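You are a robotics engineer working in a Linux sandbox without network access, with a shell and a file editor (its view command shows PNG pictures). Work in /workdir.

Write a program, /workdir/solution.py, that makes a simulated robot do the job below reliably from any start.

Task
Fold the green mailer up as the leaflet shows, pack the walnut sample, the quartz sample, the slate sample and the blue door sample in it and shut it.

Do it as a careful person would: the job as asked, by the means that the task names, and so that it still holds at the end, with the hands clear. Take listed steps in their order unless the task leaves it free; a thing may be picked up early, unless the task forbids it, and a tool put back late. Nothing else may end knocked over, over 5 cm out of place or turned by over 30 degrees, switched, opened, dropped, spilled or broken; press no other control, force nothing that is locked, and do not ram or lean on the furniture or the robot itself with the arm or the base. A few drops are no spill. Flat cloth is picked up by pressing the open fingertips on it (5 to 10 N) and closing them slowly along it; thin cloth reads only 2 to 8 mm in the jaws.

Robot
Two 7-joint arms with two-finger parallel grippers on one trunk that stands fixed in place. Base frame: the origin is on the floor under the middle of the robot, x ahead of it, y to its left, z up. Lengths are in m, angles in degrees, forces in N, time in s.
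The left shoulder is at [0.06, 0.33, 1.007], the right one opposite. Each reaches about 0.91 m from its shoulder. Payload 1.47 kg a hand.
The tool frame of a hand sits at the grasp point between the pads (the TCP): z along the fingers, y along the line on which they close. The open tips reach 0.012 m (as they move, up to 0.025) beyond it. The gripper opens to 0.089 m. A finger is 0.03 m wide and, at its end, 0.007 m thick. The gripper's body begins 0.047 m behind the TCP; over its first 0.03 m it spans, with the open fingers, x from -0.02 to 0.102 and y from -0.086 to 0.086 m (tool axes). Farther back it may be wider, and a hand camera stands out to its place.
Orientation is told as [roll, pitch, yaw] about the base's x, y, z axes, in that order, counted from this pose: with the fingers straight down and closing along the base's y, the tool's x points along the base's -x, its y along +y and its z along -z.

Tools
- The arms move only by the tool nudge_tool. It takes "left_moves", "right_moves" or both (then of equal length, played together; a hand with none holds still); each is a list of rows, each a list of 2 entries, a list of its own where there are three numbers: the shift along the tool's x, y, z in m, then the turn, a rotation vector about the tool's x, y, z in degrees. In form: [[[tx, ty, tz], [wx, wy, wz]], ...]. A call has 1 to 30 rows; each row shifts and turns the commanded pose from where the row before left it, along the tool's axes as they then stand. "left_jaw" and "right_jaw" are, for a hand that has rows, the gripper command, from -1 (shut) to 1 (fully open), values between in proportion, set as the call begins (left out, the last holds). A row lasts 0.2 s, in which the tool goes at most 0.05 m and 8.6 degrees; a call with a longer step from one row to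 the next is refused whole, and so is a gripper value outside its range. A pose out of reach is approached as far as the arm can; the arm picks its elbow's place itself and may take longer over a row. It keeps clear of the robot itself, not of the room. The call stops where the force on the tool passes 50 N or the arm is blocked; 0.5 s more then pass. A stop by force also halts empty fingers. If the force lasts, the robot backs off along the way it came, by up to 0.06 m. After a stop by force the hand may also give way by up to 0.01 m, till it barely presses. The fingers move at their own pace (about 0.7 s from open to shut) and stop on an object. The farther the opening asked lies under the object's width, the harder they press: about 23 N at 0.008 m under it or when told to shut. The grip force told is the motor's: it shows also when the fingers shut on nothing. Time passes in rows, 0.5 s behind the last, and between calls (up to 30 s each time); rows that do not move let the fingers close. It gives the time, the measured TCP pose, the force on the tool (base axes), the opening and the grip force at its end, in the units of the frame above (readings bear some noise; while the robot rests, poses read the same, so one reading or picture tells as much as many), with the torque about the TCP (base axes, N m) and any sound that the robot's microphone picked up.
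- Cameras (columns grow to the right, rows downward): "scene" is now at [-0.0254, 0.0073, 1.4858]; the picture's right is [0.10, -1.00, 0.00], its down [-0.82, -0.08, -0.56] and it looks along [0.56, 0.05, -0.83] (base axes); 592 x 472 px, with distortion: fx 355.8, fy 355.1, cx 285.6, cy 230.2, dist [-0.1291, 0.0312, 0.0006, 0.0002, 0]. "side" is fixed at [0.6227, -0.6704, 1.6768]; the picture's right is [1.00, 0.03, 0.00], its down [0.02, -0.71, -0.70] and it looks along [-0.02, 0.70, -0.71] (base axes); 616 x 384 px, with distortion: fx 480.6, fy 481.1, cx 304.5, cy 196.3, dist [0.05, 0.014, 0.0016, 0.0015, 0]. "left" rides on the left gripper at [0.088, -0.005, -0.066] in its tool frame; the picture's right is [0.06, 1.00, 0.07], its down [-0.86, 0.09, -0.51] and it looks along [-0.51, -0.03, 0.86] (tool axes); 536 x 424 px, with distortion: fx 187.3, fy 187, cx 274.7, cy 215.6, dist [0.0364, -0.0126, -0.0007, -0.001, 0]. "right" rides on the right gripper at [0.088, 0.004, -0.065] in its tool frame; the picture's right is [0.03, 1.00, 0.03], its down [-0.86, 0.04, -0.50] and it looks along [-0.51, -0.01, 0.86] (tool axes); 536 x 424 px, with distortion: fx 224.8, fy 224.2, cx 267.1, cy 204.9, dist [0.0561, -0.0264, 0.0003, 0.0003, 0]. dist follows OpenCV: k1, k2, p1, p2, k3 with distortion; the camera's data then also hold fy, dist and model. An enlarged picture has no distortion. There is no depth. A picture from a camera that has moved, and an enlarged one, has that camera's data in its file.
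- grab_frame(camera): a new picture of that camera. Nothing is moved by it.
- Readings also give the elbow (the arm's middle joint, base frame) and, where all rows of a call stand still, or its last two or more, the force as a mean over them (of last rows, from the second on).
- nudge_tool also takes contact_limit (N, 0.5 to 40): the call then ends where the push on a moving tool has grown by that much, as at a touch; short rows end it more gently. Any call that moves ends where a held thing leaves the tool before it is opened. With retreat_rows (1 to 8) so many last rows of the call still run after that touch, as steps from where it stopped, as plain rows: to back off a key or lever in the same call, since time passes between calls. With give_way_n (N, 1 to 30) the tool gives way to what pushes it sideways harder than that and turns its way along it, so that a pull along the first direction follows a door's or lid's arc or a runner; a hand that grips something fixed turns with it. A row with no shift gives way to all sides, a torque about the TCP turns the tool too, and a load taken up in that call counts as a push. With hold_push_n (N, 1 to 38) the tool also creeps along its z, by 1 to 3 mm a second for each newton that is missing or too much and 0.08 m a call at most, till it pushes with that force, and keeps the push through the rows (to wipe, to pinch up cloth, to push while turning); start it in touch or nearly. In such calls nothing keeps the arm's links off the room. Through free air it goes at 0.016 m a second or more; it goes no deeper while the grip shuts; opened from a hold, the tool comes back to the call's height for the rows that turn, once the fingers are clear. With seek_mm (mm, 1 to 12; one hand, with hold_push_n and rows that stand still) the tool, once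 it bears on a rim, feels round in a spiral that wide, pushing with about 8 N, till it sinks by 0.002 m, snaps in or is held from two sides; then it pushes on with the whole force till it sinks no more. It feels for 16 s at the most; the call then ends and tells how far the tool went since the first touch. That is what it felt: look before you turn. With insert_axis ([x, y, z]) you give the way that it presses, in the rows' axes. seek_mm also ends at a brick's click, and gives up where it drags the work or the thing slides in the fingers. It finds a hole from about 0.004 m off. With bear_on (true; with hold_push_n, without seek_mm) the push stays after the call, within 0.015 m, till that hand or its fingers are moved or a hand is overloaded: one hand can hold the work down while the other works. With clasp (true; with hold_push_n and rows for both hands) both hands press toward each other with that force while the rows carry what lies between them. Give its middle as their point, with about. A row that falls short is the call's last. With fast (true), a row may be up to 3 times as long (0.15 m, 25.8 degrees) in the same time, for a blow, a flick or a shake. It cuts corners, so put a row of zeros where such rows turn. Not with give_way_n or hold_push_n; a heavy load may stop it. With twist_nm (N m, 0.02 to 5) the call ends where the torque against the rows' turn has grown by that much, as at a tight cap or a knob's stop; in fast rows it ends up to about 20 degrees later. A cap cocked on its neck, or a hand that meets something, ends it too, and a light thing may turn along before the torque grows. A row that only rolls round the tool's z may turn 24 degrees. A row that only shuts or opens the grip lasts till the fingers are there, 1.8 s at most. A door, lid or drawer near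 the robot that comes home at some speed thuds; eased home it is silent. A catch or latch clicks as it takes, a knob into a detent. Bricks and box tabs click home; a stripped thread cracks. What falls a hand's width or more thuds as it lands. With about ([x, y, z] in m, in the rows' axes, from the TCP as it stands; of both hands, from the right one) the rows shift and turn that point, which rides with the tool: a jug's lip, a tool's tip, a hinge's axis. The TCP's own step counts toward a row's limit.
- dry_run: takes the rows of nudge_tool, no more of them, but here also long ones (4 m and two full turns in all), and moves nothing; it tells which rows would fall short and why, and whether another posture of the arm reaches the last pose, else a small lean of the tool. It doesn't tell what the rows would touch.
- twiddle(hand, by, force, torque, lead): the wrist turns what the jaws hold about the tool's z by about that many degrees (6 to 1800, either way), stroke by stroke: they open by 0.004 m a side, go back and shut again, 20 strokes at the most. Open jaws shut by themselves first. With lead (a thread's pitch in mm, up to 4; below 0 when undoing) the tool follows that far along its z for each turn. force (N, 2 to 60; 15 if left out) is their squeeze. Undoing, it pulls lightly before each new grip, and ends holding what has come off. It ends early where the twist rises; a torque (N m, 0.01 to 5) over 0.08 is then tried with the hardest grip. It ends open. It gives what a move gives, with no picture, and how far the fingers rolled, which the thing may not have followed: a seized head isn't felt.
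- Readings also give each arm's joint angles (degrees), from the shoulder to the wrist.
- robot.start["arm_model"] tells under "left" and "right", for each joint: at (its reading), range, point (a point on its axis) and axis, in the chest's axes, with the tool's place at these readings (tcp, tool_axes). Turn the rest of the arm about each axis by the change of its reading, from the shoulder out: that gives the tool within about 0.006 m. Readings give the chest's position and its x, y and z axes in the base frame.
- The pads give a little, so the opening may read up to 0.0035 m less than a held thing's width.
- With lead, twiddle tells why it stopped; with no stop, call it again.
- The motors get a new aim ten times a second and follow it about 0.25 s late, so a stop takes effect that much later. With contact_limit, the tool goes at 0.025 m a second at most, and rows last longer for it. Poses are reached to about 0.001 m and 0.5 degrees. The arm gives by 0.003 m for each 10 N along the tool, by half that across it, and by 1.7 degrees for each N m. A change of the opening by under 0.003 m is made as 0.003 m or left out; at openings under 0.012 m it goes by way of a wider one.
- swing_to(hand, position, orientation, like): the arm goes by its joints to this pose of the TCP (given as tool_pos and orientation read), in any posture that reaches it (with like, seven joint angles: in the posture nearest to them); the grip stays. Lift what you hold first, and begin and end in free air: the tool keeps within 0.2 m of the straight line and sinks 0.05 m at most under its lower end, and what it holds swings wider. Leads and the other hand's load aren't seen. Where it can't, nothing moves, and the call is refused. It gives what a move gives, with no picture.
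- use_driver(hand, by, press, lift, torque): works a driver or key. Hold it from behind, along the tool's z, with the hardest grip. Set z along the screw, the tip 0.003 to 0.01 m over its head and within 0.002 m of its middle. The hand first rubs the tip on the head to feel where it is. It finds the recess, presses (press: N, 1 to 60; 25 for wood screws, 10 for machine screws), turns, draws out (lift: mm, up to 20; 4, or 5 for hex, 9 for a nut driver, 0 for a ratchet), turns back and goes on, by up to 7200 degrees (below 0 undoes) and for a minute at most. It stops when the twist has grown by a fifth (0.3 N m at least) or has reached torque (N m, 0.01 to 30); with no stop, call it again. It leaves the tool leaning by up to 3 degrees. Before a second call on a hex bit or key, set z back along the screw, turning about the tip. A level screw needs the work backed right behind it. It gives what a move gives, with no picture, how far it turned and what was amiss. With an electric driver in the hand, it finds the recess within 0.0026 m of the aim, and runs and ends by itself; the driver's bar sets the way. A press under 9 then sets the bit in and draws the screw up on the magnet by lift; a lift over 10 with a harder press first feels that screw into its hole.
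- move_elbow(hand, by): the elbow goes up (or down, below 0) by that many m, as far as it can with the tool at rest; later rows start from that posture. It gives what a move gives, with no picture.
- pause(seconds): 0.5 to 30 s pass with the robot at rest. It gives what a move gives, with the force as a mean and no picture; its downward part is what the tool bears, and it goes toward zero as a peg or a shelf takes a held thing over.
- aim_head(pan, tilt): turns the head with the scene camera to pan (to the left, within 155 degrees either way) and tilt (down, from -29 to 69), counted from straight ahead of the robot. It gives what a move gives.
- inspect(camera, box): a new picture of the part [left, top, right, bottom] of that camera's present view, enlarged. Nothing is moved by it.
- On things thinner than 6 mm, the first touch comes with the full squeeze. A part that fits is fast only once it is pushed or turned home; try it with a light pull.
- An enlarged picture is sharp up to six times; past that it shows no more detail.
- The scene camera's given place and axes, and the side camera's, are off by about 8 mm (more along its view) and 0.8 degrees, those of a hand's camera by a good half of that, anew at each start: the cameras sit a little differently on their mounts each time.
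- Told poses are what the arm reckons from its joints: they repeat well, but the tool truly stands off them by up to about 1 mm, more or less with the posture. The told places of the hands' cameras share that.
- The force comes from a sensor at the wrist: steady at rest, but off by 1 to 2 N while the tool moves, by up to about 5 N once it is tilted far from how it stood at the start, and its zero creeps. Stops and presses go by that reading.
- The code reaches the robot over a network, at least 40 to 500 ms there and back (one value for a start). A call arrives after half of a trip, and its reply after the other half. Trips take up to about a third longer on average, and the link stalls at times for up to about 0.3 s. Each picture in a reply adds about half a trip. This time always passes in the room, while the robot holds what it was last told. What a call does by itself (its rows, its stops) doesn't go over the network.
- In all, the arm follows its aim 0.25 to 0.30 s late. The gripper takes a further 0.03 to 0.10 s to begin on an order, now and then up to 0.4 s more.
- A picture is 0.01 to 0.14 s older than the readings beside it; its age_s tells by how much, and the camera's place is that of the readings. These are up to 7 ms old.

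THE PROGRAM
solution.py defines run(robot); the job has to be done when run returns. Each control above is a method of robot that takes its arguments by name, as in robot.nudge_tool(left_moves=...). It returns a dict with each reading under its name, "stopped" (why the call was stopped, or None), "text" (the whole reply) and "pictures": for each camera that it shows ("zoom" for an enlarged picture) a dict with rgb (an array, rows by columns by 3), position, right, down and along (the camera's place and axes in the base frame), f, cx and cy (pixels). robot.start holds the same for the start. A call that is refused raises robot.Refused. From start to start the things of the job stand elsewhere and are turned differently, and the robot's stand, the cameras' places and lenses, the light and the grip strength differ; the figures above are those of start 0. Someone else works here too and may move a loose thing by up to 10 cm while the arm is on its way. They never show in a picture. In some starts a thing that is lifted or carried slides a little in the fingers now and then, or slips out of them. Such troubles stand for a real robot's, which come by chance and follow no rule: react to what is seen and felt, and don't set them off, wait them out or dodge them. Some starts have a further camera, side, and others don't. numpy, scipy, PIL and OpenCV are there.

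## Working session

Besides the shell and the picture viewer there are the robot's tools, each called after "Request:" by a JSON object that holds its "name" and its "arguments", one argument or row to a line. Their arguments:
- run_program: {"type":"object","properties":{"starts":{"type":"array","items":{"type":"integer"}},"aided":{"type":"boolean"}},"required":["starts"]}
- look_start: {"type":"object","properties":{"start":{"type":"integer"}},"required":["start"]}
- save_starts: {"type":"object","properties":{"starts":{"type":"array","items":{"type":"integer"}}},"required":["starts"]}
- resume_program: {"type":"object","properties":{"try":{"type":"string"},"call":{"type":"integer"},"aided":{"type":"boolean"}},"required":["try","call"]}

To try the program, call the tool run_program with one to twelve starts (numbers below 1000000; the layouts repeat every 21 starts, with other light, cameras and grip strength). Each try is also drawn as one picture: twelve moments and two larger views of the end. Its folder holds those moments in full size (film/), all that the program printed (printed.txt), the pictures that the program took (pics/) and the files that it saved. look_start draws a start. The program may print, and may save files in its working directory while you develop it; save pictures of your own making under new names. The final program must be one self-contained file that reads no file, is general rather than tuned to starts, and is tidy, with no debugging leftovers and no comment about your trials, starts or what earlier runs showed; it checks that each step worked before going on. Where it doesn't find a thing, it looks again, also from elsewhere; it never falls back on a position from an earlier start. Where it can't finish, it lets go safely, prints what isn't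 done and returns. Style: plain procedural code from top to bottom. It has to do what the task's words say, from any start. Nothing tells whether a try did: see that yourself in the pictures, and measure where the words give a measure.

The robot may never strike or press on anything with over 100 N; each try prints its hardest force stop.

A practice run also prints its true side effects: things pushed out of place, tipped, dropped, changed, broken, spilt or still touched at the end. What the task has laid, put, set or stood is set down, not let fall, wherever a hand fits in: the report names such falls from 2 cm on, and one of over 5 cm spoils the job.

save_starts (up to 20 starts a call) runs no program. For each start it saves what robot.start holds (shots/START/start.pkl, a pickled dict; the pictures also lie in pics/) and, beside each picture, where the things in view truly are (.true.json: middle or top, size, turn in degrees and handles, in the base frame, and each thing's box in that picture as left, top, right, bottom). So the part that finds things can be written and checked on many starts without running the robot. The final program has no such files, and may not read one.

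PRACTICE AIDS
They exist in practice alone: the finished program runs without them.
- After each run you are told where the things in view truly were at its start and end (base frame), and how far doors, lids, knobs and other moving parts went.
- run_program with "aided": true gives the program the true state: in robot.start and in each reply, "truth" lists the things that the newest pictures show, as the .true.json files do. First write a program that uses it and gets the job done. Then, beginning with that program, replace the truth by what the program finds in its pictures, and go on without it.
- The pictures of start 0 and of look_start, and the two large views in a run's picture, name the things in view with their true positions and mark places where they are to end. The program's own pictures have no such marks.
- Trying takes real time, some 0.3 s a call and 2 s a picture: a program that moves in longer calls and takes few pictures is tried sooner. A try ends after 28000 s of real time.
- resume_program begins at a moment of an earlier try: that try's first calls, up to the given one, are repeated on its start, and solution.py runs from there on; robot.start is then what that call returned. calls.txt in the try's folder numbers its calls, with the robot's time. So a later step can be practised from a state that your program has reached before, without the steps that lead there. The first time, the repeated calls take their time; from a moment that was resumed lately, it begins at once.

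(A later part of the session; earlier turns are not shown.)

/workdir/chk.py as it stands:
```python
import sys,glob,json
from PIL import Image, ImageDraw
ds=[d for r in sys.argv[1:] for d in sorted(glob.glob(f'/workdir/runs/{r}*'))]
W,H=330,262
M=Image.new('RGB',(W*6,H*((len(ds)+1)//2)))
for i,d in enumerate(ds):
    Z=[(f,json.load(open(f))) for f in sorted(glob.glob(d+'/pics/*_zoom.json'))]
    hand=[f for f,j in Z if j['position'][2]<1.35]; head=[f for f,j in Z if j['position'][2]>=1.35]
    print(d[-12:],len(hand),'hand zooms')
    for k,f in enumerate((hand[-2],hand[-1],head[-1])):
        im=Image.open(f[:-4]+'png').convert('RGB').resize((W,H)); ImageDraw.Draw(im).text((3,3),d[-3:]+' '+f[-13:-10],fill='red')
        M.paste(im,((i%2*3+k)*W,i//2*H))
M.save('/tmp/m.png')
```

View /tmp/m.png

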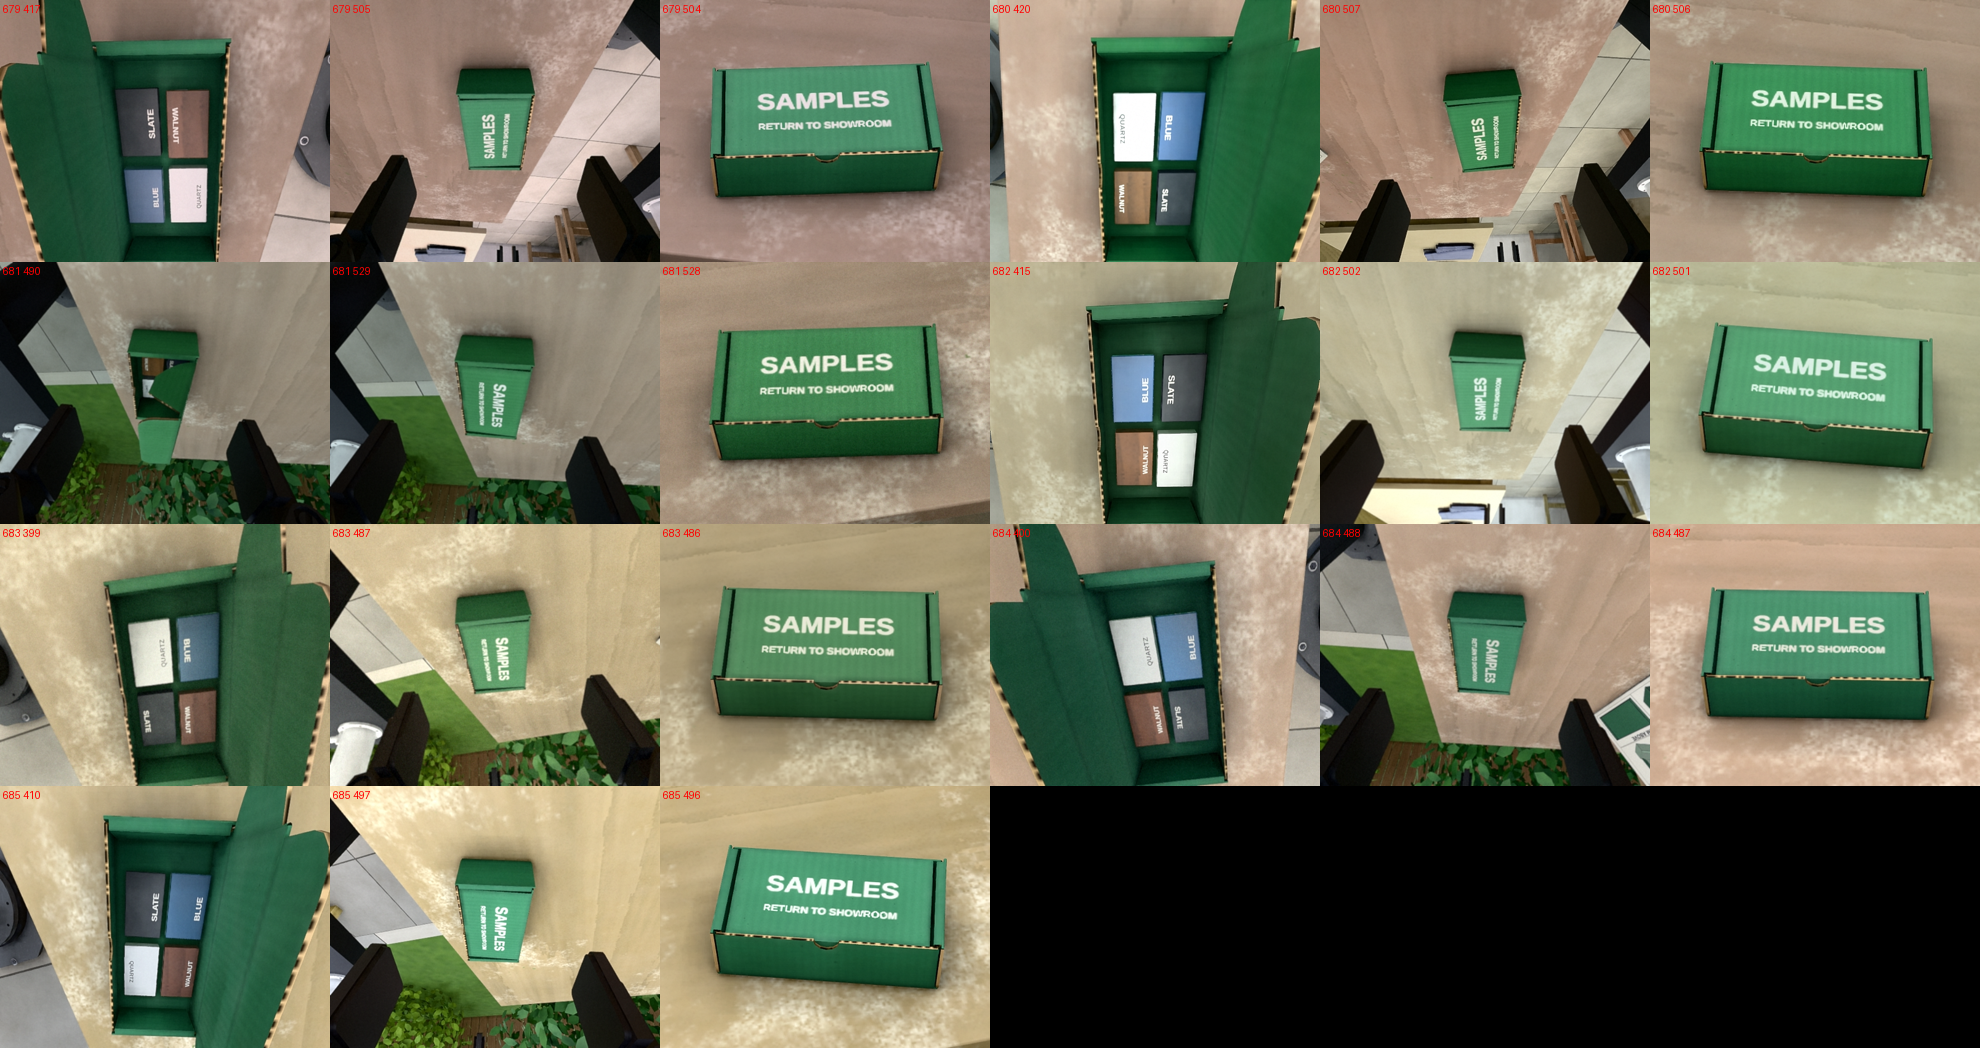

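Request:
{"name": "run_program", "arguments": {
  "starts": [686,687,688,689,690,691,692]
}}

```text
start 686: the program ran to its end; ended at 986 s after 446 calls; force stops 0; side effects: none; picture: runs/119_start686/film.png
truly, at the start (base frame, m): green mailer middle [0.557, 0.035, 0.743], turned 103.0 degrees; walnut sample middle [0.501, 0.373, 0.75], turned -151.0 degrees; green mailer inside top [0.553, 0.034, 0.745], turned 103.0 degrees; quartz sample middle [0.739, -0.103, 0.75], turned -17.0 degrees; slate sample middle [0.601, -0.218, 0.75], turned 23.0 degrees; blue door sample middle [0.611, 0.482, 0.75], turned 59.0 degrees; green mailer left lid wing middle [0.425, -0.106, 0.743], turned to 0.0 degrees (shut 90.0, open 0.0); green mailer left back ear middle [0.506, -0.097, 0.743], turned to 0.0 degrees (shut 90.0, open 0.0); green mailer lid middle [0.401, 0.0, 0.743], turned to -0.0 degrees (shut 90.0, open 0.0); green mailer back wall middle [0.478, 0.017, 0.743], turned to -0.0 degrees (shut 90.0, open 0.0); green mailer left outer wall middle [0.585, -0.089, 0.743], turned to -0.0 degrees (shut 90.0, open 0.0); green mailer left wall top middle [0.592, -0.121, 0.743], turned to -0.0 degrees (shut 90.0, open 0.0); green mailer tuck flap middle [0.328, -0.017, 0.743], turned to -0.0 degrees (shut 90.0, open 0.0); green mailer left inner wall middle [0.599, -0.151, 0.743], turned to -0.0 degrees (shut 90.0, open 0.0); green mailer right back ear middle [0.453, 0.132, 0.743], turned to 0.0 degrees (shut 90.0, open 0.0); green mailer right inner wall middle [0.514, 0.222, 0.743], turned to -0.0 degrees (shut 90.0, open 0.0)
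truly, at the end (base frame, m): green mailer middle [0.528, 0.038, 0.743], turned -87.0 degrees; walnut sample middle [0.51, 0.002, 0.753], turned 93.0 degrees; green mailer inside top [0.532, 0.038, 0.745], turned -87.0 degrees; quartz sample middle [0.554, 0.005, 0.753], turned -86.0 degrees; slate sample middle [0.552, 0.075, 0.753], turned 93.0 degrees; blue door sample middle [0.506, 0.073, 0.753], turned -87.0 degrees
truly, parts that move: green mailer left lid wing turns from 90 (shut) to 0 (open) degrees: 0 at the start, 0 to 154 on the way, 90.5 at the end; green mailer left back ear turns from 90 (shut) to 0 (open) degrees: 0 at the start, -24.7 to 144.1 on the way, 89.5 at the end; green mailer lid turns from 90 (shut) to 0 (open) degrees: -0 at the start, -7.1 to 91.5 on the way, 91.5 at the end; green mailer back wall turns from 90 (shut) to 0 (open) degrees: -0 at the start, -0.1 to 147 on the way, 91.2 at the end; green mailer left outer wall turns from 90 (shut) to 0 (open) degrees: -0 at the start, -0 to 90.5 on the way, 89.5 at the end; green mailer left wall top turns from 90 (shut) to 0 (open) degrees: -0 at the start, -0 to 99.7 on the way, 94.3 at the end; green mailer tuck flap turns from 90 (shut) to 0 (open) degrees: -0 at the start, -0 to 119.1 on the way, 88.1 at the end; green mailer left inner wall turns from 90 (shut) to 0 (open) degrees: -0 at the start, -0 to 108.9 on the way, 84.9 at the end
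The mailer is folded, packed and shut.

start 687: the program ran to its end; ended at 1006 s after 445 calls; force stops 0; side effects: none; picture: runs/119_start687/film.png
truly, at the start (base frame, m): green mailer middle [0.539, 0.171, 0.737], turned -92.0 degrees; walnut sample middle [0.72, -0.092, 0.743], turned -120.0 degrees; green mailer inside top [0.543, 0.171, 0.738], turned -92.0 degrees; quartz sample middle [0.576, 0.484, 0.743], turned -173.0 degrees; slate sample middle [0.369, 0.389, 0.743], turned -170.0 degrees; blue door sample middle [0.811, -0.029, 0.743], turned -64.0 degrees; green mailer left front ear middle [0.464, 0.291, 0.737], turned to -0.0 degrees (shut 90.0, open 0.0); green mailer left inner wall middle [0.546, 0.362, 0.737], turned to -0.0 degrees (shut 90.0, open 0.0); green mailer left wall top middle [0.545, 0.331, 0.737], turned to -0.0 degrees (shut 90.0, open 0.0); green mailer left outer wall middle [0.544, 0.298, 0.737], turned to -0.0 degrees (shut 90.0, open 0.0); green mailer front wall middle [0.459, 0.174, 0.737], turned to 0.0 degrees (shut 90.0, open 0.0); green mailer left back ear middle [0.622, 0.285, 0.737], turned to 0.0 degrees (shut 90.0, open 0.0); green mailer back wall middle [0.62, 0.168, 0.737], turned to -0.0 degrees (shut 90.0, open 0.0); green mailer left lid wing middle [0.703, 0.273, 0.737], turned to 0.0 degrees (shut 90.0, open 0.0)
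truly, at the end (base frame, m): green mailer middle [0.52, 0.036, 0.737], turned -89.0 degrees; walnut sample middle [0.546, 0.002, 0.746], turned -89.0 degrees; green mailer inside top [0.524, 0.036, 0.738], turned -89.0 degrees; quartz sample middle [0.5, 0.071, 0.746], turned 91.0 degrees; slate sample middle [0.502, -0.001, 0.746], turned 91.0 degrees; blue door sample middle [0.545, 0.072, 0.746], turned 91.0 degrees
truly, parts that move: green mailer left front ear turns from 90 (shut) to 0 (open) degrees: -0 at the start, -27.9 to 144.2 on the way, 89.4 at the end; green mailer left inner wall turns from 90 (shut) to 0 (open) degrees: -0 at the start, -0 to 109.2 on the way, 85.2 at the end; green mailer left wall top turns from 90 (shut) to 0 (open) degrees: -0 at the start, -0 to 99.7 on the way, 94.1 at the end; green mailer left outer wall turns from 90 (shut) to 0 (open) degrees: -0 at the start, -0 to 90.5 on the way, 89.5 at the end; green mailer front wall turns from 90 (shut) to 0 (open) degrees: 0 at the start, -3 to 146.8 on the way, 89.3 at the end; green mailer left back ear turns from 90 (shut) to 0 (open) degrees: 0 at the start, -25.3 to 143.6 on the way, 89.5 at the end; green mailer back wall turns from 90 (shut) to 0 (open) degrees: -0 at the start, -0.3 to 147.1 on the way, 91.2 at the end; green mailer left lid wing turns from 90 (shut) to 0 (open) degrees: 0 at the start, 0 to 155.5 on the way, 91.3 at the end
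The mailer is folded, packed and shut.

start 688: the program ran to its end; ended at 947 s after 437 calls; force stops 0; side effects: none; picture: runs/119_start688/film.png
truly, at the start (base frame, m): green mailer middle [0.553, -0.045, 0.732], turned -48.0 degrees; walnut sample middle [0.505, -0.335, 0.738], turned 152.0 degrees; green mailer inside top [0.556, -0.043, 0.733], turned -48.0 degrees; quartz sample middle [0.369, -0.394, 0.738], turned -100.0 degrees; slate sample middle [0.537, 0.306, 0.738], turned 90.0 degrees; blue door sample middle [0.789, 0.205, 0.738], turned 70.0 degrees; green mailer left inner wall middle [0.425, 0.097, 0.732], turned to -0.0 degrees (shut 90.0, open 0.0); green mailer left wall top middle [0.446, 0.073, 0.732], turned to -0.0 degrees (shut 90.0, open 0.0); green mailer left outer wall middle [0.468, 0.049, 0.732], turned to -0.0 degrees (shut 90.0, open 0.0); green mailer left back ear middle [0.533, 0.095, 0.732], turned to 0.0 degrees (shut 90.0, open 0.0); green mailer right front ear middle [0.573, -0.185, 0.732], turned to -0.0 degrees (shut 90.0, open 0.0); green mailer left lid wing middle [0.599, 0.142, 0.732], turned to 0.0 degrees (shut 90.0, open 0.0); green mailer left front ear middle [0.416, -0.011, 0.732], turned to -0.0 degrees (shut 90.0, open 0.0); green mailer right inner wall middle [0.681, -0.187, 0.732], turned to -0.0 degrees (shut 90.0, open 0.0); green mailer right wall top middle [0.66, -0.164, 0.732], turned to -0.0 degrees (shut 90.0, open 0.0); green mailer right outer wall middle [0.639, -0.14, 0.732], turned to -0.0 degrees (shut 90.0, open 0.0)
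truly, at the end (base frame, m): green mailer middle [0.53, -0.014, 0.732], turned -89.0 degrees; walnut sample middle [0.511, -0.05, 0.741], turned -89.0 degrees; green mailer inside top [0.534, -0.014, 0.733], turned -89.0 degrees; quartz sample middle [0.51, 0.021, 0.741], turned 92.0 degrees; slate sample middle [0.558, -0.051, 0.741], turned -88.0 degrees; blue door sample middle [0.556, 0.022, 0.741], turned 91.0 degrees
truly, parts that move: green mailer left inner wall turns from 90 (shut) to 0 (open) degrees: -0 at the start, -0 to 108.9 on the way, 85.2 at the end; green mailer left wall top turns from 90 (shut) to 0 (open) degrees: -0 at the start, -0 to 100.1 on the way, 94.1 at the end; green mailer left outer wall turns from 90 (shut) to 0 (open) degrees: -0 at the start, -0 to 90.5 on the way, 89.5 at the end; green mailer left back ear turns from 90 (shut) to 0 (open) degrees: 0 at the start, -22.6 to 141.3 on the way, 89.5 at the end; green mailer right front ear turns from 90 (shut) to 0 (open) degrees: -0 at the start, -27.9 to 144.8 on the way, 89.4 at the end; green mailer left lid wing turns from 90 (shut) to 0 (open) degrees: 0 at the start, 0 to 152.3 on the way, 89.8 at the end; green mailer left front ear turns from 90 (shut) to 0 (open) degrees: -0 at the start, -27.9 to 145.8 on the way, 89.4 at the end; green mailer right inner wall turns from 90 (shut) to 0 (open) degrees: -0 at the start, -0 to 109.5 on the way, 85.2 at the end
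The mailer is folded, packed and shut.

start 689: the program ran to its end; ended at 1170 s after 474 calls; force stops 0; side effects: none; picture: runs/119_start689/film.png
truly, at the start (base frame, m): green mailer middle [0.604, 0.049, 0.739], turned 84.0 degrees; walnut sample middle [0.578, 0.403, 0.746], turned -56.0 degrees; green mailer inside top [0.6, 0.05, 0.741], turned 84.0 degrees; quartz sample middle [0.544, -0.271, 0.746], turned -67.0 degrees; slate sample middle [0.493, 0.362, 0.746], turned 98.0 degrees; blue door sample middle [0.745, -0.175, 0.746], turned 25.0 degrees; green mailer left lid wing middle [0.434, -0.042, 0.739], turned to 0.0 degrees (shut 90.0, open 0.0); green mailer left back ear middle [0.513, -0.06, 0.739], turned to 0.0 degrees (shut 90.0, open 0.0); green mailer left inner wall middle [0.584, -0.141, 0.739], turned to -0.0 degrees (shut 90.0, open 0.0); green mailer left wall top middle [0.588, -0.11, 0.739], turned to -0.0 degrees (shut 90.0, open 0.0); green mailer right lid wing middle [0.456, 0.173, 0.739], turned to 0.0 degrees (shut 90.0, open 0.0); green mailer left outer wall middle [0.591, -0.078, 0.739], turned to -0.0 degrees (shut 90.0, open 0.0); green mailer lid middle [0.445, 0.065, 0.739], turned to -0.0 degrees (shut 90.0, open 0.0); green mailer right back ear middle [0.537, 0.174, 0.739], turned to 0.0 degrees (shut 90.0, open 0.0); green mailer back wall middle [0.523, 0.057, 0.739], turned to -0.0 degrees (shut 90.0, open 0.0); green mailer tuck flap middle [0.37, 0.073, 0.739], turned to -0.0 degrees (shut 90.0, open 0.0)
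truly, at the end (base frame, m): green mailer middle [0.533, 0.004, 0.739], turned -90.0 degrees; walnut sample middle [0.56, 0.04, 0.749], turned 91.0 degrees; green mailer inside top [0.537, 0.004, 0.741], turned -90.0 degrees; quartz sample middle [0.559, -0.032, 0.749], turned 90.0 degrees; slate sample middle [0.512, -0.032, 0.749], turned -90.0 degrees; blue door sample middle [0.513, 0.04, 0.749], turned 90.0 degrees
truly, parts that move: green mailer left lid wing turns from 90 (shut) to 0 (open) degrees: 0 at the start, 0 to 156 on the way, 92.2 at the end; green mailer left back ear turns from 90 (shut) to 0 (open) degrees: 0 at the start, -24.2 to 145.8 on the way, 89.5 at the end; green mailer left inner wall turns from 90 (shut) to 0 (open) degrees: -0 at the start, -0 to 109.3 on the way, 85.2 at the end; green mailer left wall top turns from 90 (shut) to 0 (open) degrees: -0 at the start, -0 to 99.7 on the way, 94.1 at the end; green mailer right lid wing turns from 90 (shut) to 0 (open) degrees: 0 at the start, 0 to 154.5 on the way, 91.1 at the end; green mailer left outer wall turns from 90 (shut) to 0 (open) degrees: -0 at the start, -0 to 90.5 on the way, 89.5 at the end; green mailer lid turns from 90 (shut) to 0 (open) degrees: -0 at the start, -6.5 to 91.5 on the way, 91.5 at the end; green mailer right back ear turns from 90 (shut) to 0 (open) degrees: 0 at the start, -24.2 to 142.5 on the way, 89.5 at the end
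A sample slipped out of the right hand, which stopped 27 mm over the table.
The mailer is folded, packed and shut.

start 690: the program ran to its end; ended at 1050 s after 455 calls; force stops 0; side effects: none; picture: runs/119_start690/film.png
truly, at the start (base frame, m): green mailer middle [0.494, 0.154, 0.74], turned 154.0 degrees; walnut sample middle [0.803, -0.185, 0.746], turned -122.0 degrees; green mailer inside top [0.492, 0.15, 0.741], turned 154.0 degrees; quartz sample middle [0.549, -0.275, 0.746], turned -91.0 degrees; slate sample middle [0.398, 0.38, 0.746], turned -65.0 degrees; blue door sample middle [0.59, 0.38, 0.746], turned 71.0 degrees; green mailer tuck flap middle [0.393, -0.058, 0.74], turned to -0.0 degrees (shut 90.0, open 0.0); green mailer left lid wing middle [0.523, -0.037, 0.74], turned to 0.0 degrees (shut 90.0, open 0.0); green mailer lid middle [0.425, 0.01, 0.74], turned to -0.0 degrees (shut 90.0, open 0.0); green mailer left back ear middle [0.566, 0.032, 0.74], turned to 0.0 degrees (shut 90.0, open 0.0); green mailer back wall middle [0.459, 0.081, 0.74], turned to -0.0 degrees (shut 90.0, open 0.0); green mailer right front ear middle [0.422, 0.276, 0.74], turned to -0.0 degrees (shut 90.0, open 0.0); green mailer right lid wing middle [0.327, 0.056, 0.74], turned to 0.0 degrees (shut 90.0, open 0.0); green mailer right wall top middle [0.35, 0.223, 0.74], turned to -0.0 degrees (shut 90.0, open 0.0); green mailer right outer wall middle [0.379, 0.209, 0.74], turned to -0.0 degrees (shut 90.0, open 0.0); green mailer right inner wall middle [0.321, 0.236, 0.74], turned to -0.0 degrees (shut 90.0, open 0.0)
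truly, at the end (base frame, m): green mailer middle [0.54, -0.002, 0.74], turned -92.0 degrees; walnut sample middle [0.57, 0.033, 0.749], turned -92.0 degrees; green mailer inside top [0.544, -0.002, 0.741], turned -92.0 degrees; quartz sample middle [0.567, -0.04, 0.749], turned 88.0 degrees; slate sample middle [0.521, 0.033, 0.749], turned 87.0 degrees; blue door sample middle [0.517, -0.038, 0.749], turned -93.0 degrees
truly, parts that move: green mailer tuck flap turns from 90 (shut) to 0 (open) degrees: -0 at the start, -1.8 to 119 on the way, 88.1 at the end; green mailer left lid wing turns from 90 (shut) to 0 (open) degrees: 0 at the start, 0 to 154 on the way, 90.9 at the end; green mailer lid turns from 90 (shut) to 0 (open) degrees: -0 at the start, -7 to 91.4 on the way, 91.4 at the end; green mailer left back ear turns from 90 (shut) to 0 (open) degrees: 0 at the start, -23.9 to 142.8 on the way, 89.5 at the end; green mailer back wall turns from 90 (shut) to 0 (open) degrees: -0 at the start, -0.1 to 146.7 on the way, 91.2 at the end; green mailer right front ear turns from 90 (shut) to 0 (open) degrees: -0 at the start, -28.6 to 145.8 on the way, 89.4 at the end; green mailer right lid wing turns from 90 (shut) to 0 (open) degrees: 0 at the start, 0 to 149.6 on the way, 88.9 at the end; green mailer right wall top turns from 90 (shut) to 0 (open) degrees: -0 at the start, -0 to 94 on the way, 93.9 at the end
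The mailer is folded, packed and shut.

start 691: the program ran to its end; ended at 1018 s after 446 calls; force stops 0; side effects: none; picture: runs/119_start691/film.png
truly, at the start (base frame, m): green mailer middle [0.544, 0.133, 0.751], turned -41.0 degrees; walnut sample middle [0.639, -0.129, 0.758], turned -127.0 degrees; green mailer inside top [0.547, 0.136, 0.753], turned -41.0 degrees; quartz sample middle [0.507, 0.412, 0.758], turned -92.0 degrees; slate sample middle [0.733, -0.107, 0.758], turned 105.0 degrees; blue door sample middle [0.387, 0.386, 0.758], turned 135.0 degrees; green mailer right front ear middle [0.58, -0.004, 0.751], turned to -0.0 degrees (shut 90.0, open 0.0); green mailer front wall middle [0.491, 0.073, 0.751], turned to 0.0 degrees (shut 90.0, open 0.0); green mailer right outer wall middle [0.64, 0.048, 0.751], turned to -0.0 degrees (shut 90.0, open 0.0); green mailer left front ear middle [0.404, 0.151, 0.751], turned to -0.0 degrees (shut 90.0, open 0.0); green mailer right wall top middle [0.664, 0.027, 0.751], turned to -0.0 degrees (shut 90.0, open 0.0); green mailer right inner wall middle [0.688, 0.006, 0.751], turned to -0.0 degrees (shut 90.0, open 0.0); green mailer left inner wall middle [0.401, 0.259, 0.751], turned to -0.0 degrees (shut 90.0, open 0.0); green mailer left wall top middle [0.424, 0.238, 0.751], turned to -0.0 degrees (shut 90.0, open 0.0); green mailer left outer wall middle [0.449, 0.217, 0.751], turned to -0.0 degrees (shut 90.0, open 0.0); green mailer left back ear middle [0.509, 0.27, 0.751], turned to 0.0 degrees (shut 90.0, open 0.0)
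truly, at the end (base frame, m): green mailer middle [0.528, 0.033, 0.751], turned -91.0 degrees; walnut sample middle [0.554, -0.002, 0.761], turned 90.0 degrees; green mailer inside top [0.532, 0.033, 0.753], turned -91.0 degrees; quartz sample middle [0.509, 0.069, 0.761], turned 89.0 degrees; slate sample middle [0.553, 0.068, 0.761], turned -91.0 degrees; blue door sample middle [0.507, -0.003, 0.761], turned -90.0 degrees
truly, parts that move: green mailer right front ear turns from 90 (shut) to 0 (open) degrees: -0 at the start, -27.9 to 145.4 on the way, 89.4 at the end; green mailer front wall turns from 90 (shut) to 0 (open) degrees: 0 at the start, -2.5 to 146.7 on the way, 89.3 at the end; green mailer right outer wall turns from 90 (shut) to 0 (open) degrees: -0 at the start, -0 to 90.5 on the way, 89.5 at the end; green mailer left front ear turns from 90 (shut) to 0 (open) degrees: -0 at the start, -27.9 to 147.4 on the way, 89.4 at the end; green mailer right wall top turns from 90 (shut) to 0 (open) degrees: -0 at the start, -0 to 94 on the way, 93.9 at the end; green mailer right inner wall turns from 90 (shut) to 0 (open) degrees: -0 at the start, -0 to 109.3 on the way, 85.3 at the end; green mailer left inner wall turns from 90 (shut) to 0 (open) degrees: -0 at the start, -0 to 109.1 on the way, 85.2 at the end; green mailer left wall top turns from 90 (shut) to 0 (open) degrees: -0 at the start, -0 to 99.2 on the way, 94.1 at the end
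The mailer is folded, packed and shut.

start 692: the program ran to its end; ended at 1034 s after 457 calls; force stops 0; side effects: none; picture: runs/119_start692/film.png
truly, at the start (base frame, m): green mailer middle [0.689, -0.317, 0.734], turned 61.0 degrees; walnut sample middle [0.409, -0.373, 0.74], turned -82.0 degrees; green mailer inside top [0.685, -0.315, 0.735], turned 61.0 degrees; quartz sample middle [0.651, -0.002, 0.74], turned -163.0 degrees; slate sample middle [0.552, -0.581, 0.74], turned 47.0 degrees; blue door sample middle [0.512, 0.059, 0.74], turned -53.0 degrees; green mailer right lid wing middle [0.601, -0.145, 0.734], turned to 0.0 degrees (shut 90.0, open 0.0); green mailer tuck flap middle [0.483, -0.203, 0.734], turned to -0.0 degrees (shut 90.0, open 0.0); green mailer left lid wing middle [0.497, -0.334, 0.734], turned to 0.0 degrees (shut 90.0, open 0.0); green mailer left inner wall middle [0.596, -0.484, 0.734], turned to -0.0 degrees (shut 90.0, open 0.0); green mailer left back ear middle [0.563, -0.381, 0.734], turned to 0.0 degrees (shut 90.0, open 0.0); green mailer lid middle [0.549, -0.24, 0.734], turned to -0.0 degrees (shut 90.0, open 0.0); green mailer left wall top middle [0.611, -0.457, 0.734], turned to -0.0 degrees (shut 90.0, open 0.0); green mailer right back ear middle [0.676, -0.176, 0.734], turned to 0.0 degrees (shut 90.0, open 0.0); green mailer left outer wall middle [0.627, -0.428, 0.734], turned to -0.0 degrees (shut 90.0, open 0.0); green mailer back wall middle [0.618, -0.278, 0.734], turned to -0.0 degrees (shut 90.0, open 0.0)
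truly, at the end (base frame, m): green mailer middle [0.585, -0.051, 0.734], turned -92.0 degrees; walnut sample middle [0.615, -0.018, 0.743], turned 88.0 degrees; green mailer inside top [0.589, -0.051, 0.735], turned -92.0 degrees; quartz sample middle [0.563, -0.087, 0.743], turned 88.0 degrees; slate sample middle [0.567, -0.016, 0.743], turned -91.0 degrees; blue door sample middle [0.609, -0.09, 0.743], turned 89.0 degrees
truly, parts that move: green mailer right lid wing turns from 90 (shut) to 0 (open) degrees: 0 at the start, 0 to 150 on the way, 88.9 at the end; green mailer tuck flap turns from 90 (shut) to 0 (open) degrees: -0 at the start, -1.2 to 117.1 on the way, 88.1 at the end; green mailer left lid wing turns from 90 (shut) to 0 (open) degrees: 0 at the start, 0 to 152.7 on the way, 90.3 at the end; green mailer left inner wall turns from 90 (shut) to 0 (open) degrees: -0 at the start, -0 to 108.9 on the way, 85.3 at the end; green mailer left back ear turns from 90 (shut) to 0 (open) degrees: 0 at the start, -19.2 to 142.8 on the way, 89.5 at the end; green mailer lid turns from 90 (shut) to 0 (open) degrees: -0 at the start, -7.1 to 91.5 on the way, 91.5 at the end; green mailer left wall top turns from 90 (shut) to 0 (open) degrees: -0 at the start, -0 to 100.1 on the way, 94 at the end; green mailer right back ear turns from 90 (shut) to 0 (open) degrees: 0 at the start, -19.2 to 141.3 on the way, 89.5 at the end
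The mailer is folded, packed and shut.
```

```bash
cd /workdir && python3 chk.py 119 && cmp solution.py final_118.py && echo same
```

```text
119_start686 21 hand zooms
119_start687 21 hand zooms
119_start688 21 hand zooms
119_start689 23 hand zooms
119_start690 21 hand zooms
119_start691 21 hand zooms
119_start692 20 hand zooms
same
```

View /tmp/m.png

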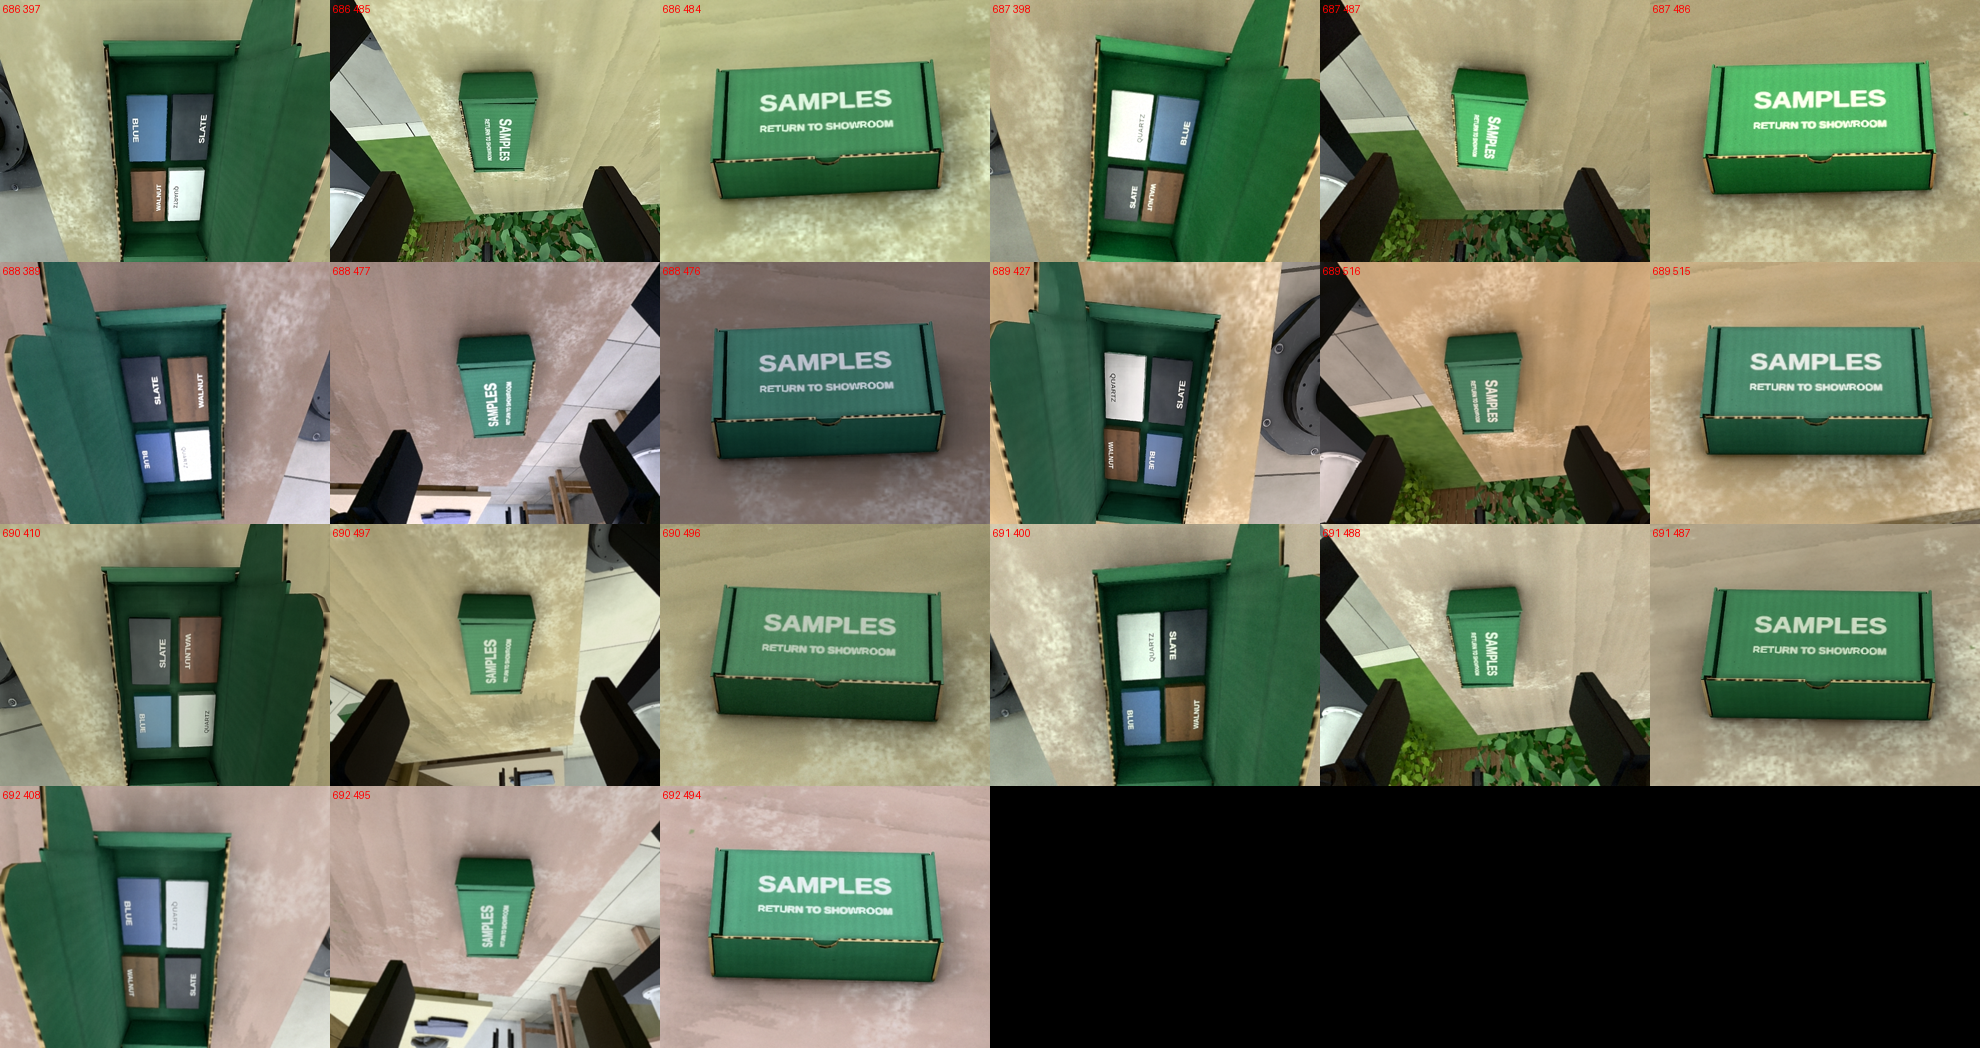

